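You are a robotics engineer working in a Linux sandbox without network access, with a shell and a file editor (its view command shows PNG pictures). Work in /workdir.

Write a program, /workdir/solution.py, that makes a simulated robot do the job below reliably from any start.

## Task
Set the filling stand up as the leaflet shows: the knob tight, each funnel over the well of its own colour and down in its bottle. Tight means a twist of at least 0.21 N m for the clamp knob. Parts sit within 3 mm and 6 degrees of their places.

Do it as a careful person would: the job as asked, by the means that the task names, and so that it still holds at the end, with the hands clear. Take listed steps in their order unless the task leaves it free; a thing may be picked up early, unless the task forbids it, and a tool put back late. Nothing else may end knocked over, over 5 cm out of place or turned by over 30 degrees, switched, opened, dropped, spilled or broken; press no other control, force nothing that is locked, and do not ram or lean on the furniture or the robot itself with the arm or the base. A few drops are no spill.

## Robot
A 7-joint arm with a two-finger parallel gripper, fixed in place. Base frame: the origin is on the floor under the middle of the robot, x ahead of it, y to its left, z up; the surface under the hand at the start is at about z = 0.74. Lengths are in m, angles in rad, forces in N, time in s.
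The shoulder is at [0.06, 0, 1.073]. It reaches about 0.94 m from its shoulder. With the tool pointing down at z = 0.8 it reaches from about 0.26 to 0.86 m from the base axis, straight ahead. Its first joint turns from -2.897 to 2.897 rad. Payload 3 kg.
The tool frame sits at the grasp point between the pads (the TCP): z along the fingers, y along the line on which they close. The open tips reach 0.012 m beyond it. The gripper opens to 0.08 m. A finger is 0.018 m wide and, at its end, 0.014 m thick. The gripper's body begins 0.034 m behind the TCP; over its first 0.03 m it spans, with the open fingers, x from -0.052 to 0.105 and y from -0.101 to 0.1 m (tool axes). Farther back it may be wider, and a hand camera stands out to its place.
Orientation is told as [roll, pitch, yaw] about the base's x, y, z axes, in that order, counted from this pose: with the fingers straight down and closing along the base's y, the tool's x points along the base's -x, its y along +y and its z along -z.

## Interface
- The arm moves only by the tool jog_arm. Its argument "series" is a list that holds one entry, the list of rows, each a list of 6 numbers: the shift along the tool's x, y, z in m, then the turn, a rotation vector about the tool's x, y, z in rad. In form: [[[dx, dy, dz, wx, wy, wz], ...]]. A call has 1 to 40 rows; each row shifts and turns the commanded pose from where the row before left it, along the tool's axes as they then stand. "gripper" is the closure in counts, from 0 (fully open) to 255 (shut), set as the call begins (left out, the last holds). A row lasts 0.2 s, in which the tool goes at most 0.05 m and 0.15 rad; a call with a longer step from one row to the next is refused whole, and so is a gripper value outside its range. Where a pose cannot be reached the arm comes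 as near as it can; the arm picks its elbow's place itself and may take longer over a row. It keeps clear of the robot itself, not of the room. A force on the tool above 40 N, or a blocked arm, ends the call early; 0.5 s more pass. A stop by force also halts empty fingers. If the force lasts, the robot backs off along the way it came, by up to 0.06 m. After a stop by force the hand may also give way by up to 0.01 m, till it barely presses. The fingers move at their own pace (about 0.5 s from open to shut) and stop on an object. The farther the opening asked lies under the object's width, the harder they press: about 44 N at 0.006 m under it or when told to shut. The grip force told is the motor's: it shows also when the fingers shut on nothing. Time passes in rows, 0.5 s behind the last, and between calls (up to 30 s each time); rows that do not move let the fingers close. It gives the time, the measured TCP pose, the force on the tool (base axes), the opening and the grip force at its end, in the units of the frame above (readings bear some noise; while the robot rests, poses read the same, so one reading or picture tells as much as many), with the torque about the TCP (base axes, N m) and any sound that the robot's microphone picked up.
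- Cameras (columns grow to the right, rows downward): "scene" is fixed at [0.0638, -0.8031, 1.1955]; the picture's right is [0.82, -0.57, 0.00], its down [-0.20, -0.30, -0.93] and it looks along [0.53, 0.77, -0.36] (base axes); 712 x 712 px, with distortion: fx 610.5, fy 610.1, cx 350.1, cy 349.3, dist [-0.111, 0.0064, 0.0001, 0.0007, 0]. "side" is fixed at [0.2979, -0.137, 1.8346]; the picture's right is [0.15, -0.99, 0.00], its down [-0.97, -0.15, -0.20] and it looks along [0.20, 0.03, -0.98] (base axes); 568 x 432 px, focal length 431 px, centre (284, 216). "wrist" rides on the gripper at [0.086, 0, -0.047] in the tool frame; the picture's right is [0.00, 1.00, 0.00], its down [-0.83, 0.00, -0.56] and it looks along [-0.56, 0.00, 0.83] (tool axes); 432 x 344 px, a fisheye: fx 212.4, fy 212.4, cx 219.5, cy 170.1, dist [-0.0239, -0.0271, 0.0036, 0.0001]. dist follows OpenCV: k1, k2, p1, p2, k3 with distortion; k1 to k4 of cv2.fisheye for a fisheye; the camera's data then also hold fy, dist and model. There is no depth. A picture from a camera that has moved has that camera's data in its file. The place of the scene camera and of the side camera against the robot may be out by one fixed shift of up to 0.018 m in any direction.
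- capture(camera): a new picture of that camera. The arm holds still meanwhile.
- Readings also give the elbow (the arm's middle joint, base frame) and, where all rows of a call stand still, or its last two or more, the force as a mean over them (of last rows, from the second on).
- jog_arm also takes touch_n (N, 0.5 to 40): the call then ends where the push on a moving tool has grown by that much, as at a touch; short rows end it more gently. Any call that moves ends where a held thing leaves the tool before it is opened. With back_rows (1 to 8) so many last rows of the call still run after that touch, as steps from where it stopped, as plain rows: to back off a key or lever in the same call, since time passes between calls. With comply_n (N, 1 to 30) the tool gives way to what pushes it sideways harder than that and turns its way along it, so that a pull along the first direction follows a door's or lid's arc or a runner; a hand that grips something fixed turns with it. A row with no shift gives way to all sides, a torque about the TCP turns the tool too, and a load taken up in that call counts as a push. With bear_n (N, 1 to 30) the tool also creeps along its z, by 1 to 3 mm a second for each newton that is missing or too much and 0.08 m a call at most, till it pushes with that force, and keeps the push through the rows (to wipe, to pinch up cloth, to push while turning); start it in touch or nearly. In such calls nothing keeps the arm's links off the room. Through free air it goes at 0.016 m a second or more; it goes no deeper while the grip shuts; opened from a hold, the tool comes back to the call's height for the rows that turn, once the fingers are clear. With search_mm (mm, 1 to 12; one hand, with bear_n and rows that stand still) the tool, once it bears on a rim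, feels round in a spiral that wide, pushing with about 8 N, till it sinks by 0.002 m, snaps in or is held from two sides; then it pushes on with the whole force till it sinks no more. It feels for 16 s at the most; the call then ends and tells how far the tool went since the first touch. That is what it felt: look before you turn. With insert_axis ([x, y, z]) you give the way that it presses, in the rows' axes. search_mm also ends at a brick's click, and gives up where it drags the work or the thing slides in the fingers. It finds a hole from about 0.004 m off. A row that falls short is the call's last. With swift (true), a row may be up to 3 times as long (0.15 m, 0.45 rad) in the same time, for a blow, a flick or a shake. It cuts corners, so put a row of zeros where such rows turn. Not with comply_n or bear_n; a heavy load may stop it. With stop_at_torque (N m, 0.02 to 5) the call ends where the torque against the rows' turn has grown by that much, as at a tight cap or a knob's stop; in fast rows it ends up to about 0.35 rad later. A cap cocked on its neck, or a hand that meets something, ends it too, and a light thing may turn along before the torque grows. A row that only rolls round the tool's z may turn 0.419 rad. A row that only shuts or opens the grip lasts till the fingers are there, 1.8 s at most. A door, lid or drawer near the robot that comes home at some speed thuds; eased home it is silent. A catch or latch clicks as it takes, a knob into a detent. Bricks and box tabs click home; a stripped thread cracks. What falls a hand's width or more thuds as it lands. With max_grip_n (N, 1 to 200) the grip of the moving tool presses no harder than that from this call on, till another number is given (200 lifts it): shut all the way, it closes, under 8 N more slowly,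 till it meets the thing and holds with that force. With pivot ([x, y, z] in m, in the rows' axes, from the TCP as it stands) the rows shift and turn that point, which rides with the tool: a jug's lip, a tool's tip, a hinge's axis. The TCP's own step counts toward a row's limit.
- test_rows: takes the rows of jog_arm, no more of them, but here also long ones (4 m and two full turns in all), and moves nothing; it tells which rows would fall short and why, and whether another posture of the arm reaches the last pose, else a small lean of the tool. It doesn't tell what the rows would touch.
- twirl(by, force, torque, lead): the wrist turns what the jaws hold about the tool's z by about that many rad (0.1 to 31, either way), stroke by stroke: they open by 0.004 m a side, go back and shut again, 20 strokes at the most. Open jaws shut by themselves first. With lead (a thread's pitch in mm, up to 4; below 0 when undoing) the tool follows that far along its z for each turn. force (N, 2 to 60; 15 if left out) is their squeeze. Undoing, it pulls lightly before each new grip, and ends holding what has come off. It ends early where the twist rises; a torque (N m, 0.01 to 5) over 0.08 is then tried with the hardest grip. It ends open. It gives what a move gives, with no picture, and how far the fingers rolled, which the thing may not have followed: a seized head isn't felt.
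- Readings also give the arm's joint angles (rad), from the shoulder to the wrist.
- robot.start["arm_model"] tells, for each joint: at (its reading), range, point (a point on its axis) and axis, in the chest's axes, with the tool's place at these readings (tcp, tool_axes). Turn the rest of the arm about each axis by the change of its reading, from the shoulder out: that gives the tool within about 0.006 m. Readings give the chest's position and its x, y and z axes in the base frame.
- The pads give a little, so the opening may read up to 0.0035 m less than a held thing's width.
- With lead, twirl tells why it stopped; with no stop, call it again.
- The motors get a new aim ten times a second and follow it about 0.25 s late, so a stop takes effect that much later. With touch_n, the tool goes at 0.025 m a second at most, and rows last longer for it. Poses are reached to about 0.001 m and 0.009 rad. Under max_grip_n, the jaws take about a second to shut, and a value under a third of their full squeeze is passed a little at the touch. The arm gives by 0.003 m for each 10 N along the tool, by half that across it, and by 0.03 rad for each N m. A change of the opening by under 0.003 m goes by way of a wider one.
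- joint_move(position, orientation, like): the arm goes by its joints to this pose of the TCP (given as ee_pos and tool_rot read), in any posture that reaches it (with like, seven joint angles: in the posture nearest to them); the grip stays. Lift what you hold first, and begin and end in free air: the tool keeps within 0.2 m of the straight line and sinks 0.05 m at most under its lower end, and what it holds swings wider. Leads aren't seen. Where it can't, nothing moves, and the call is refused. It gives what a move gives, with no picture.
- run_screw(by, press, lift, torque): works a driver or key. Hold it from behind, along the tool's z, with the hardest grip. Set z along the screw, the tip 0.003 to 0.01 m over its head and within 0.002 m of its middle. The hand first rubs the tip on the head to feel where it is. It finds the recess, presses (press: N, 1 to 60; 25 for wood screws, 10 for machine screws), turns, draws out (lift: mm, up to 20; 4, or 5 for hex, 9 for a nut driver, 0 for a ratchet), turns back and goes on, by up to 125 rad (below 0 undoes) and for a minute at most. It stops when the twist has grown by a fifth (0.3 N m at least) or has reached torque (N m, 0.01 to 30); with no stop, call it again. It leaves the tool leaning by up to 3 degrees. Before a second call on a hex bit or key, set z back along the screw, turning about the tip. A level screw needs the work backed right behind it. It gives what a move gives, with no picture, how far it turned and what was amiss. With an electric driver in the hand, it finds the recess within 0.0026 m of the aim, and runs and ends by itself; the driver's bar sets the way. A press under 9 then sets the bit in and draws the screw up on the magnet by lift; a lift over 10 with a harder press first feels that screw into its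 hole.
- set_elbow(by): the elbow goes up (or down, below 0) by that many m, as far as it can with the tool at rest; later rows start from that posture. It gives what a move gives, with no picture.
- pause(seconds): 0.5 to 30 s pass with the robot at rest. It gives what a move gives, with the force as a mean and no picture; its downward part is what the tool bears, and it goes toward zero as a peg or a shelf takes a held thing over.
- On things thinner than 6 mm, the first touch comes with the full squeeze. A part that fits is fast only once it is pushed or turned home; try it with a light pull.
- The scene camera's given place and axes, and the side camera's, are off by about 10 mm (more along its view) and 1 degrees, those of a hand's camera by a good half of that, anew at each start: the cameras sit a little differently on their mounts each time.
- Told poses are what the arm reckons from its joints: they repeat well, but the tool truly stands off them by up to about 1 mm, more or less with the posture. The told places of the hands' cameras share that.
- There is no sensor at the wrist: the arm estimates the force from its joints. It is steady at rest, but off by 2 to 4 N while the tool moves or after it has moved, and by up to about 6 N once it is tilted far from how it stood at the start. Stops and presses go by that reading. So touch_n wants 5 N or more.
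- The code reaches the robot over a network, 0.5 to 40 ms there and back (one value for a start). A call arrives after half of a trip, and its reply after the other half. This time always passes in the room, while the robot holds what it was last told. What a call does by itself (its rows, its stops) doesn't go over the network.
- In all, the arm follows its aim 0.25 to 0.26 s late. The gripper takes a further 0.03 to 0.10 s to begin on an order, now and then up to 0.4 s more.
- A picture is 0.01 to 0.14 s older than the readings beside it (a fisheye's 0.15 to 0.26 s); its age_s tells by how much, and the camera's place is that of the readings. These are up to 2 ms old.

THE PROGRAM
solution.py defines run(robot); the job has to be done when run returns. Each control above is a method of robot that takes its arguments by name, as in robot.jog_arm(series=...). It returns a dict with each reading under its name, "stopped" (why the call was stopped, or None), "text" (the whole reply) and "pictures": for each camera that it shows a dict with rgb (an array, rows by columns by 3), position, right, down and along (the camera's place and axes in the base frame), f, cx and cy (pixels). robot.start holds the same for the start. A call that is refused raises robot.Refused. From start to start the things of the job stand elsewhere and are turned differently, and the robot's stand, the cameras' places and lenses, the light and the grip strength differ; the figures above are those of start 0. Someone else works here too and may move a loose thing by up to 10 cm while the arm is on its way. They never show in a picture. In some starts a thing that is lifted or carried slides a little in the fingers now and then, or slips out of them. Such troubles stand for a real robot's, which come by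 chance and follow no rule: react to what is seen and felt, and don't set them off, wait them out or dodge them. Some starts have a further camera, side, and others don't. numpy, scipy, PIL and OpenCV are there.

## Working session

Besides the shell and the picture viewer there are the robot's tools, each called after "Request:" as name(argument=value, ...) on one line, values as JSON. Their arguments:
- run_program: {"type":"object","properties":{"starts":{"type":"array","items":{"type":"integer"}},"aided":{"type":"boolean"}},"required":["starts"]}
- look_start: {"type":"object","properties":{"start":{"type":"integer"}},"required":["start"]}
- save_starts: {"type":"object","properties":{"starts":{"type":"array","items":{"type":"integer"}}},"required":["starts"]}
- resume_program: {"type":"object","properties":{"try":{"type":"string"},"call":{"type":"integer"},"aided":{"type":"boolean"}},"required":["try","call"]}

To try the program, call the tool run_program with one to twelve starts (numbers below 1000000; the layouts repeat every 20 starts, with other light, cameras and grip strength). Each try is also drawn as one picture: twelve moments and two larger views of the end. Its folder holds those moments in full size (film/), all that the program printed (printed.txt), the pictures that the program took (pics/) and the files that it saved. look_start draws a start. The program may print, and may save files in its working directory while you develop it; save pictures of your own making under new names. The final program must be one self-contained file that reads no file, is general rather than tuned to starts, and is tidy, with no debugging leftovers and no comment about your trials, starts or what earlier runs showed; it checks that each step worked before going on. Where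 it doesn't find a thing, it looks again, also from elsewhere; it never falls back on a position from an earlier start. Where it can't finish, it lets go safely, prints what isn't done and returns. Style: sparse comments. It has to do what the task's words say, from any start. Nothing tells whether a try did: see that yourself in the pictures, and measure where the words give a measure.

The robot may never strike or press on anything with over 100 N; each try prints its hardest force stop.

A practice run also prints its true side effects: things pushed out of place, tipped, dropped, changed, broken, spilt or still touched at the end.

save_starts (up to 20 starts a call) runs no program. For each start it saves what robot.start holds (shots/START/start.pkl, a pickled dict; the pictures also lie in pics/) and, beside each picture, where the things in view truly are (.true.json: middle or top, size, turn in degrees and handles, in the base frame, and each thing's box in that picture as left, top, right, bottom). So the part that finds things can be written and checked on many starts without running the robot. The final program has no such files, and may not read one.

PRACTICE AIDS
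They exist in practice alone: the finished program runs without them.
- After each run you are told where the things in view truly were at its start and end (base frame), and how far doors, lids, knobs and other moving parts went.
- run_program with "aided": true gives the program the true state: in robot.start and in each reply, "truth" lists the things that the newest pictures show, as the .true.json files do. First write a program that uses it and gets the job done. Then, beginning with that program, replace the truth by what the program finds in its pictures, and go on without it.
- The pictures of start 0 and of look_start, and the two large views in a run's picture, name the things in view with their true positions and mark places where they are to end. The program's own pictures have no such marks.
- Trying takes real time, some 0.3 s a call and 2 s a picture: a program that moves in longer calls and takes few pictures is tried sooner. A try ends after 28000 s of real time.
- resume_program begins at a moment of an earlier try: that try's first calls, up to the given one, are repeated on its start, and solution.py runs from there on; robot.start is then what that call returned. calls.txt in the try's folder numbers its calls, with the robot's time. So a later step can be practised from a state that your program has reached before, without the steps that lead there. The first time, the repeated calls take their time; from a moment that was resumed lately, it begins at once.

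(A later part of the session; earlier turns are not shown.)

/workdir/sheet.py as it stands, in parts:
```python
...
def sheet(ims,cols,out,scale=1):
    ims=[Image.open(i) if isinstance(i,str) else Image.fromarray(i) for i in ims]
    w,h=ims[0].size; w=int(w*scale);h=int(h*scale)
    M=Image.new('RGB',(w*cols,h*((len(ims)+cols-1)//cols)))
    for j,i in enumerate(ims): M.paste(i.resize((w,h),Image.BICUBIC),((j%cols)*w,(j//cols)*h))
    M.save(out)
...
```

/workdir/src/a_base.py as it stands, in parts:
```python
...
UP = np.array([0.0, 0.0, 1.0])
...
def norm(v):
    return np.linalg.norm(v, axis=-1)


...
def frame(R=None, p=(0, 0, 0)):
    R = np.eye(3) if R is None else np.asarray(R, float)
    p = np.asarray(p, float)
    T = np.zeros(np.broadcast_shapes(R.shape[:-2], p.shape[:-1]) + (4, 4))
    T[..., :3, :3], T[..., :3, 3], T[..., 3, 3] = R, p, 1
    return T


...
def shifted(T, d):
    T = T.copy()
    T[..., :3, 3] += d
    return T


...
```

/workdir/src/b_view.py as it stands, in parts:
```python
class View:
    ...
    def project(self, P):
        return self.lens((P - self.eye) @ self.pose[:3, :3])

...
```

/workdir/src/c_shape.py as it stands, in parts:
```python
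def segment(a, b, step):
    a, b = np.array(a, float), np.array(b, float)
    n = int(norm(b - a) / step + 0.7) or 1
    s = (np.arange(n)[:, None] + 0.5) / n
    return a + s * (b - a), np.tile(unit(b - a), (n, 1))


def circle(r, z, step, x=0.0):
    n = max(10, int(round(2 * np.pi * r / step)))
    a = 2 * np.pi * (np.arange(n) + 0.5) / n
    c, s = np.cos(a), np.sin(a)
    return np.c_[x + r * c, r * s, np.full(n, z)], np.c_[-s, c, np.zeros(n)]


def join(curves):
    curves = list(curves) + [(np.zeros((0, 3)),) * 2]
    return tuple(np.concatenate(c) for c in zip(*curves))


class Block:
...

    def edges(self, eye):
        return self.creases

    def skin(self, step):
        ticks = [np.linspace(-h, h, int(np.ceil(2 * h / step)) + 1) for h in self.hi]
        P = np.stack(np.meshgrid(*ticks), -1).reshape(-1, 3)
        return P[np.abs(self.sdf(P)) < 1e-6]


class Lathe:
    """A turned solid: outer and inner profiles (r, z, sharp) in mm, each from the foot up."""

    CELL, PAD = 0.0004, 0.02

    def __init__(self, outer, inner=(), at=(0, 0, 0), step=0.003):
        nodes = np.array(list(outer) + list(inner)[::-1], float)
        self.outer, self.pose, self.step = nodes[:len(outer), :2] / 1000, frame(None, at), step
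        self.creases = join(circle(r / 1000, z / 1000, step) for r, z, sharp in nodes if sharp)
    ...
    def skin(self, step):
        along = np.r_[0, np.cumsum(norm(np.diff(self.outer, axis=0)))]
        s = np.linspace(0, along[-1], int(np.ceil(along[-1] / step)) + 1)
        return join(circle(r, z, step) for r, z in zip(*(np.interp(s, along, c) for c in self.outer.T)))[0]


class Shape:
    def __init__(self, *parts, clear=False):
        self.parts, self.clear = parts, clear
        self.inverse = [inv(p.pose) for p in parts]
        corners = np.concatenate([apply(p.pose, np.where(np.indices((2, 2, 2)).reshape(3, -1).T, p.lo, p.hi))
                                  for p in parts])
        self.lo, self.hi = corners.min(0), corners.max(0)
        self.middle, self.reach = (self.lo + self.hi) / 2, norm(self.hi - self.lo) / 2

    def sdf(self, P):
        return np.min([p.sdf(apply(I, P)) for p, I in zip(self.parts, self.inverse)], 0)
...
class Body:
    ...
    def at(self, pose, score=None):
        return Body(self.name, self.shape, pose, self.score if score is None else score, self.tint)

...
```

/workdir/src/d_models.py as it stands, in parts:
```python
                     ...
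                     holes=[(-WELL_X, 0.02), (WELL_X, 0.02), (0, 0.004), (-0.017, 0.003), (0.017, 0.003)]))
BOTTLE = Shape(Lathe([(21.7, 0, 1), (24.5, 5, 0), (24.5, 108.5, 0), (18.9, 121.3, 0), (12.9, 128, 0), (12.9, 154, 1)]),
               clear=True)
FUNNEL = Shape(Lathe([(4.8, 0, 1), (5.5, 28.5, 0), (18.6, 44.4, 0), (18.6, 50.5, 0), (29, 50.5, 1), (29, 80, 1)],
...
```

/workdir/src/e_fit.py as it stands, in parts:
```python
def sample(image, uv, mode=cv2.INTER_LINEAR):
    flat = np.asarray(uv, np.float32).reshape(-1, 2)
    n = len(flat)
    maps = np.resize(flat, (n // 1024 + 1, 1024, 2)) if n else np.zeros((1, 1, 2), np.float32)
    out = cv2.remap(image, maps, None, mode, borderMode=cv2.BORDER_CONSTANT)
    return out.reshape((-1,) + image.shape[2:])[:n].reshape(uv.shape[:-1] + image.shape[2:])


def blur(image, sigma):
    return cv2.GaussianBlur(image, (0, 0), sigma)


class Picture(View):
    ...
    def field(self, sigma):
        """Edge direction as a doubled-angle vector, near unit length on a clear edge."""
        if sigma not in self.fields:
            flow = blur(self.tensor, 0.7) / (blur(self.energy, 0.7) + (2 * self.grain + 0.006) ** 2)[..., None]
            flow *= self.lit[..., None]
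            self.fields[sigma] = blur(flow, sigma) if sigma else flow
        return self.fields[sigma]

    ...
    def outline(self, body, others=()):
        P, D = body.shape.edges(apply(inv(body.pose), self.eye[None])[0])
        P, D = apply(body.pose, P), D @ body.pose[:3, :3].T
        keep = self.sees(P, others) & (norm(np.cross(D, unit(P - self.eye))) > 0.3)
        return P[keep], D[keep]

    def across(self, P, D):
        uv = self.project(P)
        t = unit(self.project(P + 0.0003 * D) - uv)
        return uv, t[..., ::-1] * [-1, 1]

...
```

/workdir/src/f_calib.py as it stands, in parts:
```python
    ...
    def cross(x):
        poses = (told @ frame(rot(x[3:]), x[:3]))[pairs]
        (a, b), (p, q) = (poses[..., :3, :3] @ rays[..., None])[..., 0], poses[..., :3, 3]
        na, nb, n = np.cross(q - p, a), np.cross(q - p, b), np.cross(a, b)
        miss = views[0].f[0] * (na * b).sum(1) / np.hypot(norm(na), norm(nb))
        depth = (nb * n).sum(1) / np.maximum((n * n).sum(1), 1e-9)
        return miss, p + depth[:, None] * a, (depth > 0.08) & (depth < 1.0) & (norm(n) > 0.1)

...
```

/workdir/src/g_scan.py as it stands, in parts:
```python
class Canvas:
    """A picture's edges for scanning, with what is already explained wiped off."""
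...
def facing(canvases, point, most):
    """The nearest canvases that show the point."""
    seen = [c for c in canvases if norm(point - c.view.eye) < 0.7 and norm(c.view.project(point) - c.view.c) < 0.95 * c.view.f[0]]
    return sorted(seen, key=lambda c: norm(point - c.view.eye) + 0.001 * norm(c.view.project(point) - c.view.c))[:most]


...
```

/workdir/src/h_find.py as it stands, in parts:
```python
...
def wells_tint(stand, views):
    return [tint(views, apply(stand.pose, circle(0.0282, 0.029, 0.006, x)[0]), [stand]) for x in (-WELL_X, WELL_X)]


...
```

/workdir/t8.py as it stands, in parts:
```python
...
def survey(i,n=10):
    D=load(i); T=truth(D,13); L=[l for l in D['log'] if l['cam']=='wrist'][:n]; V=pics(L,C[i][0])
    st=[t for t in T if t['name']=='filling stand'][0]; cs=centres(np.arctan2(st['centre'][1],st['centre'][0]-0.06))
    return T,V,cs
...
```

```bash
cd /workdir && sed -i 's/0.006, x)\[0\]), \[stand\]) for/0.006, x)[0])) for/' src/h_find.py && (python3 t8.py 1 17 9 > v/o1.txt & python3 t8.py 6 12 14 > v/o2.txt; wait; cat v/o1.txt v/o2.txt | grep -v "board\|bridge")
```

```text
1 leaflet 0.74 [-17   1  -1] t0/0 y0.5 0.7s
      stand 0 0.75 0.75 0.25
  3.3s stand 0.75 [-1  0  2] t0/0 y0.1 
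      funnel 0 0.83 0.49 0.45 0.39 0.18
      funnel 1.27 0.83 0.57 0.52 0.49 0.45 0.39 0.36 0.34 0.31 0.18
  17.1s funnel 0.83 [-1  0  3] t0/0 c0.14 | funnel 0.57 [-1  1  2] t73/71 c-0.24 
      cup 0 0.84 0.79 0.32 0.25 0.21
  2.0s cup 0.84 [0 1 2] t0/0 | cup 0.79 [0 0 1] t2/0 
      knob 0 0.50 0.38 0.30 0.22 0.00
      knob 1.5707963267948966 0.50 0.44 0.40 0.38 0.35 0.30 0.29 0.24 0.22 0.00
  11.0s knob 0.50 [-1 -1  2] t7/0 
      bottle 0 0.42 0.28 0.28 0.25 0.00
      bottle 1.5707963267948966 0.42 0.34 0.29 0.29 0.28 0.28 0.28 0.25 0.23 0.00
  12.1s bottle 0.42 [-75 458  55] t0/90 | bottle 0.34 [-340  193  -54] t75/0 
17 leaflet 0.84 [-17  -2  -1] t0/0 y0.4 0.8s
      stand 0 0.78 0.78 0.00
  3.0s stand 0.78 [ 0 -1  1] t0/0 y0.1 
      funnel 0 0.79 0.77 0.49 0.38 0.20
  2.6s funnel 0.79 [ 0 -1  2] t0/0 c-0.29 | funnel 0.77 [ 0 -1  2] t0/0 c0.17 
      cup 0 0.83 0.69 0.31 0.19 0.16
  2.2s cup 0.83 [0 0 1] t1/0 | cup 0.69 [ 0 -1 -2] t13/13 
      knob 0 0.58 0.58 0.28 0.28 0.00
  1.8s knob 0.58 [ 0 -1  0] t5/0 
      bottle 0 0.31 0.26 0.26 0.24 0.20
      bottle 1.5707963267948966 0.62 0.51 0.43 0.36 0.31 0.26 0.26 0.24 0.23 0.20
  13.6s bottle 0.62 [165   1   5] t81/90 | bottle 0.36 [ 40 -16   6] t76/90 
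9 leaflet 0.81 [-18  -1  -1] t0/0 y0.3 0.7s
      stand 0 0.74 0.74 0.00
  3.3s stand 0.74 [0 0 1] t0/0 y0.4 
      funnel 0 0.79 0.73 0.58 0.28 0.13
  2.6s funnel 0.79 [0 0 2] t0/0 c-0.24 | funnel 0.73 [0 0 3] t0/0 c0.13 
      cup 0 0.82 0.82 0.82 0.75 0.00
  2.3s cup 0.82 [ 1  0 -1] t4/0 | cup 0.75 [-1  0  4] t2/0 
      knob 0 0.56 0.29 0.24 0.13 0.00
  1.7s knob 0.56 [ 1  0 -1] t2/0 
      bottle 0 0.19 0.17 0.15 0.11 0.08
      bottle 1.5707963267948966 0.42 0.41 0.32 0.31 0.19 0.18 0.17 0.15 0.11 0.08
  13.2s bottle 0.42 [ 327 -247  -10] t88/82 | bottle 0.41 [ 195 -306   -5] t120/82 
6 leaflet 0.73 [-18   2  -1] t0/0 y0.4 0.7s
      stand 0 0.79 0.79 0.35
  3.1s stand 0.79 [0 0 1] t0/0 y-0.3 
      funnel 0 0.72 0.71 0.66 0.34 0.33
  2.2s funnel 0.72 [ 0 -1  1] t0/0 c0.19 | funnel 0.71 [0 0 2] t0/0 c-0.22 
      cup 0 0.83 0.74 0.40 0.31 0.00
  1.8s cup 0.83 [ 0  0 -1] t14/12 | cup 0.74 [0 1 0] t2/0 
      knob 0 0.64 0.36 0.32 0.00 0.00
  1.4s knob 0.64 [-1  0  0] t3/0 
      bottle 0 0.49 0.48 0.35 0.33 0.27
      bottle 1.5707963267948966 0.49 0.48 0.35 0.33 0.27 0.25 0.24 0.19 0.00 0.00
  12.4s bottle 0.49 [544 442   0] t0/0 | bottle 0.35 [481 440   3] t0/0 
12 leaflet 0.74 [-14   1  -1] t0/0 y-0.2 0.7s
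      stand 0 0.74 0.74 0.00
  3.1s stand 0.74 [1 0 4] t0/0 y0.5 
      funnel 0 0.70 0.59 0.56 0.31 0.24
  2.6s funnel 0.70 [2 0 1] t0/0 c0.15 | funnel 0.59 [2 0 5] t0/0 c-0.28 
      cup 0 0.81 0.71 0.52 0.47 0.28
  1.8s cup 0.81 [2 1 5] t6/0 | cup 0.71 [3 1 1] t10/0 
      knob 0 0.55 0.54 0.38 0.27 0.22
  1.5s knob 0.55 [253 873   7] t24/0 
      bottle 0 0.30 0.27 0.26 0.22 0.00
      bottle 1.5707963267948966 0.30 0.29 0.27 0.26 0.26 0.26 0.25 0.24 0.22 0.00
  12.7s bottle 0.30 [  73 -431   55] t0/90 | bottle 0.29 [ -33 -978  -48] t89/0 
14 leaflet 0.84 [-16  -2  -1] t0/0 y-0.2 0.6s
      stand 0 0.73 0.73 0.00
  3.0s stand 0.73 [1 0 0] t0/0 y0.3 
      funnel 0 0.72 0.71 0.45 0.25 0.23
      funnel 1.27 0.72 0.71 0.57 0.57 0.45 0.36 0.32 0.27 0.25 0.23
  19.0s funnel 0.72 [1 0 2] t0/0 c-0.25 | funnel 0.57 [-103 -155  -17] t36/75 c0.02 
      cup 0 0.68 0.33 0.32 0.20 0.00
      cup 3.141592653589793 0.68 0.44 0.35 0.33 0.32 0.24 0.24 0.20 0.00 0.00
      cup 1.35 0.68 0.53 0.44 0.44 0.41 0.41 0.35 0.33 0.32 0.32 0.24 0.24 0.20 0.00 0.00
  16.7s cup 0.68 [ 1  1 -1] t25/21 | cup 0.53 [224 483   0] t79/0 
      knob 0 0.49 0.24 0.23 0.23 0.23
      knob 1.5707963267948966 0.49 0.37 0.37 0.29 0.25 0.24 0.23 0.23 0.23 0.22
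  10.8s knob 0.49 [ 1 -1  0] t7/0 
      bottle 0 0.26 0.22 0.20 0.17 0.13
      bottle 1.5707963267948966 0.33 0.31 0.26 0.23 0.22 0.22 0.20 0.17 0.17 0.13
  13.3s bottle 0.33 [ 117 -234  -58] t93/0 | bottle 0.31 [  16 -258  -57] t98/0 
```

```bash
cd /workdir && cat > t9.py <<'E'
from t8 import *
ims=[]
for i in map(int,sys.argv[1:]):
    T,V,cs=survey(i); cv=[Canvas(v) for v in V]
    for t in T:
        if t['name']!='open bottle': continue
        c=np.array(t['centre']); row=[];row2=[]
        for k in facing(cv,c,3):
            v=k.view; u=v.project(c); A=np.array([[2.0,0,110-2*u[0]],[0,2.0,110-2*u[1]]])
            f=v.field(0); h=np.dstack([(np.arctan2(f[...,1],f[...,0])%(2*np.pi))*90/np.pi,np.full(f.shape[:2],255),np.clip(norm(f)*255,0,255)]).astype(np.uint8)
            row.append(cv2.warpAffine(v.rgb,A,(220,220),flags=cv2.INTER_CUBIC)); row.append(cv2.warpAffine(cv2.cvtColor(h,cv2.COLOR_HSV2RGB),A,(220,220)))
        ims+=row; print(i,t['centre'],t['tilt'],round(v.grain,4))
sheet(ims,6,'v/a.png',1.2)
E
python3 t9.py 6 12 17
```

```text
6 [0.687, -0.189, 0.817] 0 0.0169
6 [0.427, 0.024, 0.817] 0 0.0169
12 [0.798, 0.177, 0.764] 90 0.0189
12 [0.455, 0.033, 0.817] 0 0.0149
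17 [0.802, 0.3, 0.764] 90 0.0173
17 [0.779, 0.082, 0.764] 90 0.0172
```

View /workdir/v/a.png

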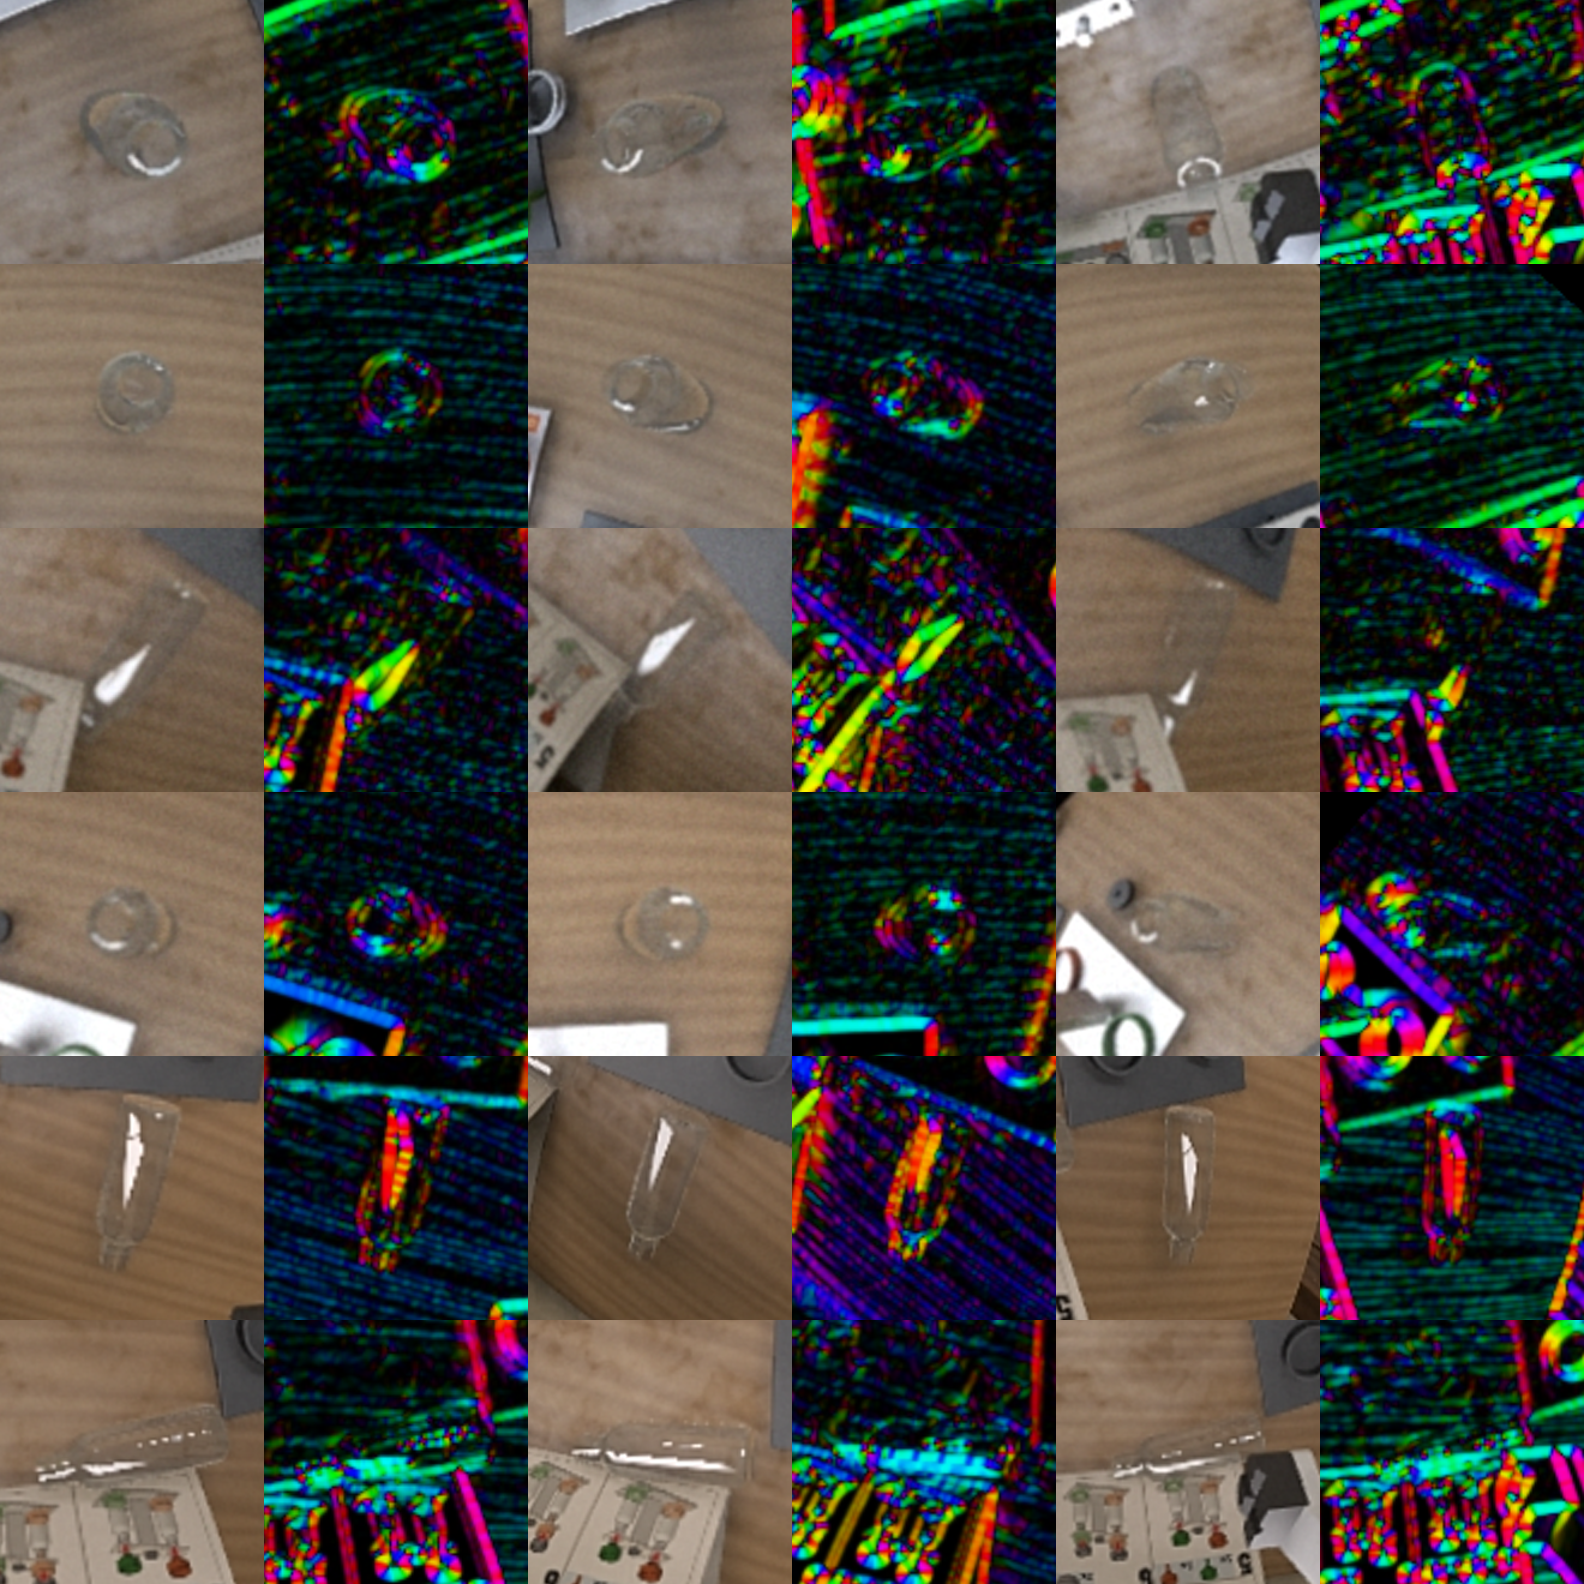

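```bash
cd /workdir && cat > t9.py <<'E'
from t8 import *
ims=[]
for i in map(int,sys.argv[1:]):
    T,V,cs=survey(i); cv=[Canvas(v) for v in V]
    for t in T:
        if t['name']!='open bottle': continue
        c=np.array(t['centre']); row=[];row2=[]
        for k in facing(cv,c,3):
            v=k.view; u=v.project(c); A=np.array([[2.0,0,110-2*u[0]],[0,2.0,110-2*u[1]]])
            f=blur(v.log[...,2]-v.log[...,0],1.0); f=f-np.median(cv2.warpAffine(f,A,(220,220))); h=np.clip(110+f*700,0,255).astype(np.uint8)
            row.append(cv2.warpAffine(v.rgb,A,(220,220),flags=cv2.INTER_CUBIC)); row.append(cv2.warpAffine(np.dstack([h]*3),A,(220,220)))
        ims+=row; print(i,t['centre'],t['tilt'],round(v.grain,4))
sheet(ims,6,'v/a.png',1.0)
E
python3 t9.py 6 12 17 9
```

```text
6 [0.687, -0.189, 0.817] 0 0.0169
6 [0.427, 0.024, 0.817] 0 0.0169
12 [0.798, 0.177, 0.764] 90 0.0189
12 [0.455, 0.033, 0.817] 0 0.0149
17 [0.802, 0.3, 0.764] 90 0.0173
17 [0.779, 0.082, 0.764] 90 0.0172
9 [0.685, 0.361, 0.774] 82 0.0138
9 [0.509, 0.343, 0.817] 0 0.0138
```

View /workdir/v/a.png

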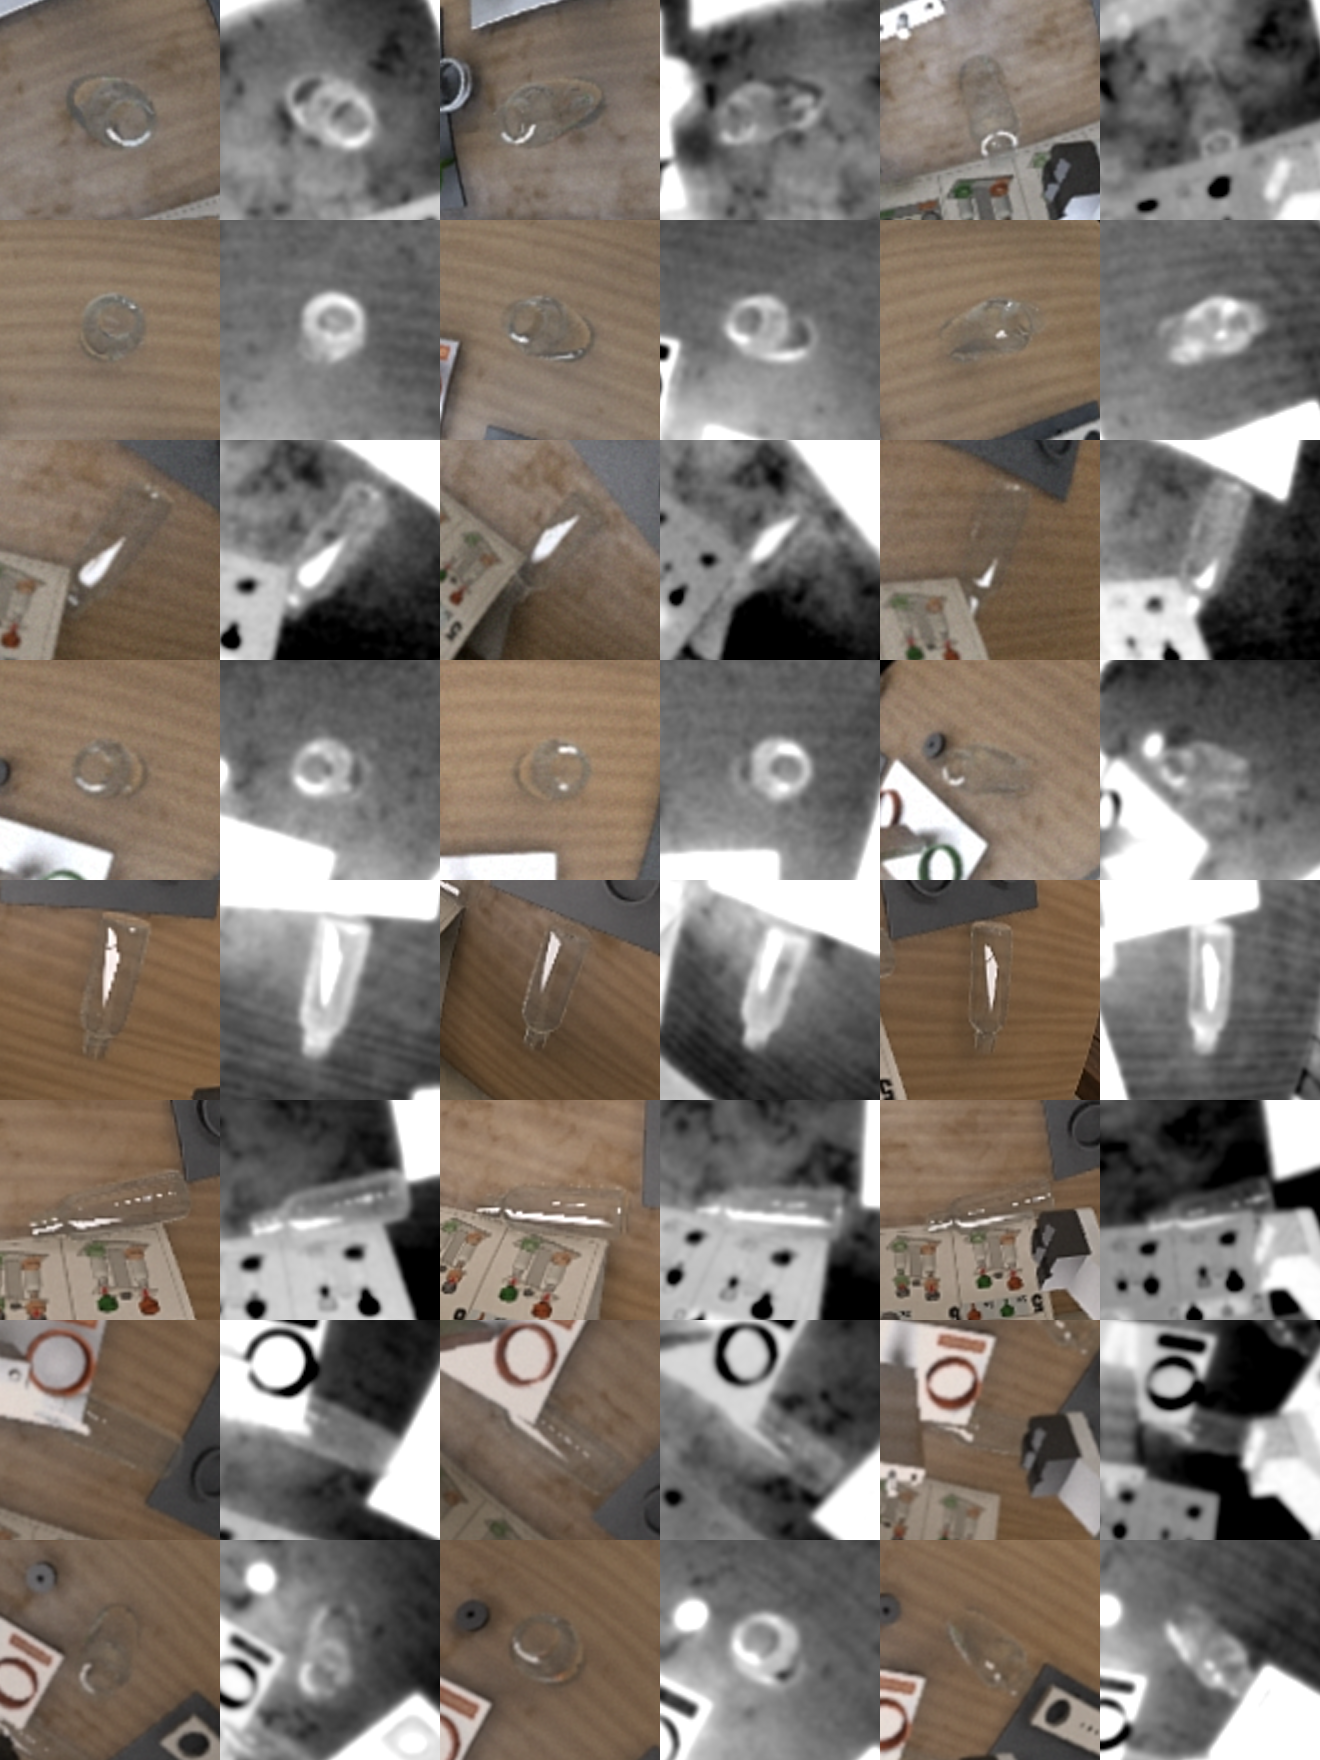

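```bash
cd /workdir && python3 - <<'E'
s=open('src/c_shape.py').read()
old=s[s.index("    def edges(self, eye):\n        curves = [self.creases]"):s.index("    def skin(self, step):\n        along")]
new='''    def edges(self, eye):
        return join([self.creases, self.sides(eye)])

    def sides(self, eye):
        curves, far, way = [], np.hypot(*eye[:2]), np.arctan2(eye[1], eye[0])
        for (r0, z0), (r1, z1) in zip(self.outer, self.outer[1:]):
            if z1 - z0 < 0.002:
                continue
            c = (r0 + (r1 - r0) * (eye[2] - z0) / (z1 - z0)) / max(far, 1e-6)
            for sign in (-1, 1) if abs(c) < 1 else ():
                a = way + sign * np.arccos(c)
                u = np.array([np.cos(a), np.sin(a), 0])
                P, D = segment(r0 * u + z0 * UP, r1 * u + z1 * UP, self.step)
                curves.append((P, sign * D))
        return join(curves)

'''
s=s.replace(old,new)
s=s.replace('''class Shape:
    def __init__(self, *parts, clear=False):
        self.parts, self.clear = parts, clear''','''class Glass(Lathe):
    """A clear turned solid. Only its contour shows, which runs counter-clockwise for the eye."""

    def __init__(self, outer):
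        super().__init__(outer)
        slopes = np.diff(self.outer, axis=0)
        faces = np.vstack([(0, -1), slopes[:, ::-1] * [1, -1], (0, 1)])
        rings = []
        for (r, z), (a, b), (c, d) in zip(self.outer, faces, faces[1:]):
            P, D = circle(r, z, self.step)
            out = np.cross(D, UP)
            rings += [(P, D, a * out + b * UP, c * out + d * UP)] * int(a * d > b * c)
        self.rings = [np.concatenate(column) for column in zip(*rings)]

    def edges(self, eye):
        P, D, below, above = self.rings
        below, above = (((eye - P) * n).sum(1) > 0 for n in (below, above))
        turning = below != above
        return join([(P[turning], D[turning] * np.where(below[turning, None], -1, 1)), self.sides(eye)])


class Shape:
    def __init__(self, *parts):
        self.parts, self.clear = parts, isinstance(parts[0], Glass)''')
open('src/c_shape.py','w').write(s)
s=open('src/d_models.py').read()
s=s.replace('''BOTTLE = Shape(Lathe([(21.7, 0, 1), (24.5, 5, 0), (24.5, 108.5, 0), (18.9, 121.3, 0), (12.9, 128, 0), (12.9, 154, 1)]),
               clear=True)''','''BOTTLE = Shape(Glass([(21.7, 0, 1), (24.5, 5, 0), (24.5, 108.5, 0), (18.9, 121.3, 0), (12.9, 128, 0), (12.9, 154, 1)]))''')
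open('src/d_models.py','w').write(s)
E
cat > t9.py <<'E'
from t8 import *
S=np.arange(-6,6.1,1.0); pos=[];neg=[];meta=[]
rng=np.random.default_rng(0)
for i in range(20):
    T,V,cs=survey(i,13)
    for t in T:
        if t['name']!='open bottle' or t['tilt']: continue
        b=Body('bottle',BOTTLE,frame(None,np.array(t['centre'])-[0,0,0.077]))
        for v in V:
            if norm(v.eye-b.middle)>0.45: continue
            for k,out in ((0,pos),(1,neg),(1,neg)):
                bb=b.at(shifted(b.pose,k*np.r_[rng.normal(0,0.04,2),0]))
                P,D=v.outline(bb)
                if len(P)<5: continue
                uv,n=v.across(P,D)
                if k==0: meta.append(np.mean(((uv-v.project(bb.middle))*n).sum(1)>0))
                out.append(sample(v.log,uv[:,None]+S[:,None]*n[:,None]))
pos=np.concatenate(pos);neg=np.concatenate(neg); print(len(pos),np.mean(meta))
pickle.dump((pos,neg),open('v/prof.pkl','wb'))
def cls(X):
    c=X[...,2]-X[...,0]; return (c.max(1)<-0.12)&(c.min(1)>-0.8)&(np.ptp(X[...,1],axis=1)<0.4),(c.min(1)>-0.15)&(X[...,1].max(1)<5.0)&(np.ptp(X[...,1],axis=1)<0.4)
for nm,kp,kn in zip(('wood','board'),cls(pos),cls(neg)):
    A=pos[kp]-pos[kp][:,-3:].mean(1,keepdims=True); B=neg[kn]-neg[kn].mean(1,keepdims=True)
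    print(nm,kp.sum(),kn.sum()); print((A.mean(0).T*100).round(1)); print((A.std(0).T*100).round(1))
    A=pos[kp]-pos[kp].mean(1,keepdims=True)
    Cn=np.cov(B.reshape(len(B),-1).T)+3e-5*np.eye(39); m=A.mean(0).ravel(); w=np.linalg.solve(Cn,m); print('lda',np.sqrt(m@w)); print(w.reshape(-1,3).T.round(0))
E
python3 t9.py
```

```text
21566 1.0
wood 11635 24969
[[-6.4 -6.4 -6.4 -6.1 -5.2 -3.8 -2.5 -1.7 -1.  -0.5 -0.2  0.   0.1]
 [-2.6 -2.6 -2.4 -2.  -1.1 -0.   0.5  0.2 -0.2 -0.2 -0.1  0.   0.1]
 [ 1.5  1.4  1.6  2.2  3.2  4.   3.7  2.2  0.8  0.1 -0.   0.   0. ]]
[[ 7.7  7.5  7.6  7.8  8.3  8.5  7.1  5.   3.6  2.6  1.5  0.4  1.5]
 [ 8.1  7.8  7.8  8.   8.8  9.2  7.8  5.4  3.9  2.7  1.6  0.4  1.6]
 [ 9.9  9.5  9.5  9.9 10.8 11.4  9.7  6.7  4.6  3.1  1.7  0.5  1.8]]
lda 2.343600519896836
[[-17.   4.  17.  -6. -41. -52. -26.  22.  52.  33.   5.   0.   9.]
 [ -0.   3.  11.   9.  11.  16.   2. -17. -11.  -6.  -7.  -5.  -6.]
 [ 14.  -9. -16. -18.   8.  48.  37. -19. -35. -14.   1.   6.  -3.]]
board 1467 4678
[[11.3 11.2 11.8 13.5 16.  17.1 13.8  7.1  1.9  0.1 -0.1 -0.   0.1]
 [ 9.3  9.1  9.5 10.8 13.  14.1 11.4  5.7  1.5  0.2  0.   0.  -0. ]
 [ 5.3  5.1  5.1  5.9  7.8  9.2  7.6  3.4  0.5 -0.1  0.   0.  -0.1]]
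[[13.6 13.9 14.7 15.8 17.  16.7 13.7  9.6  6.8  4.8  2.6  0.7  2.6]
 [10.9 11.1 11.6 12.4 13.7 13.7 11.4  8.2  6.1  4.3  2.3  0.7  2.3]
 [ 9.8  9.8 10.  10.3 11.2 11.5  9.9  7.5  5.9  4.3  2.3  0.7  2.4]]
lda 3.007446262665475
[[ 15. -16. -27. -13.  21.  57.  44. -35. -47. -16.   1.  15.   2.]
 [  5.  -7.   3.   2.   3.  24.  31. -24. -21.   6.  -1.  -3. -18.]
 [-16.  19.  32.  -2. -46. -49. -19.   6.  47.  39.  -8.  -8.   6.]]
```

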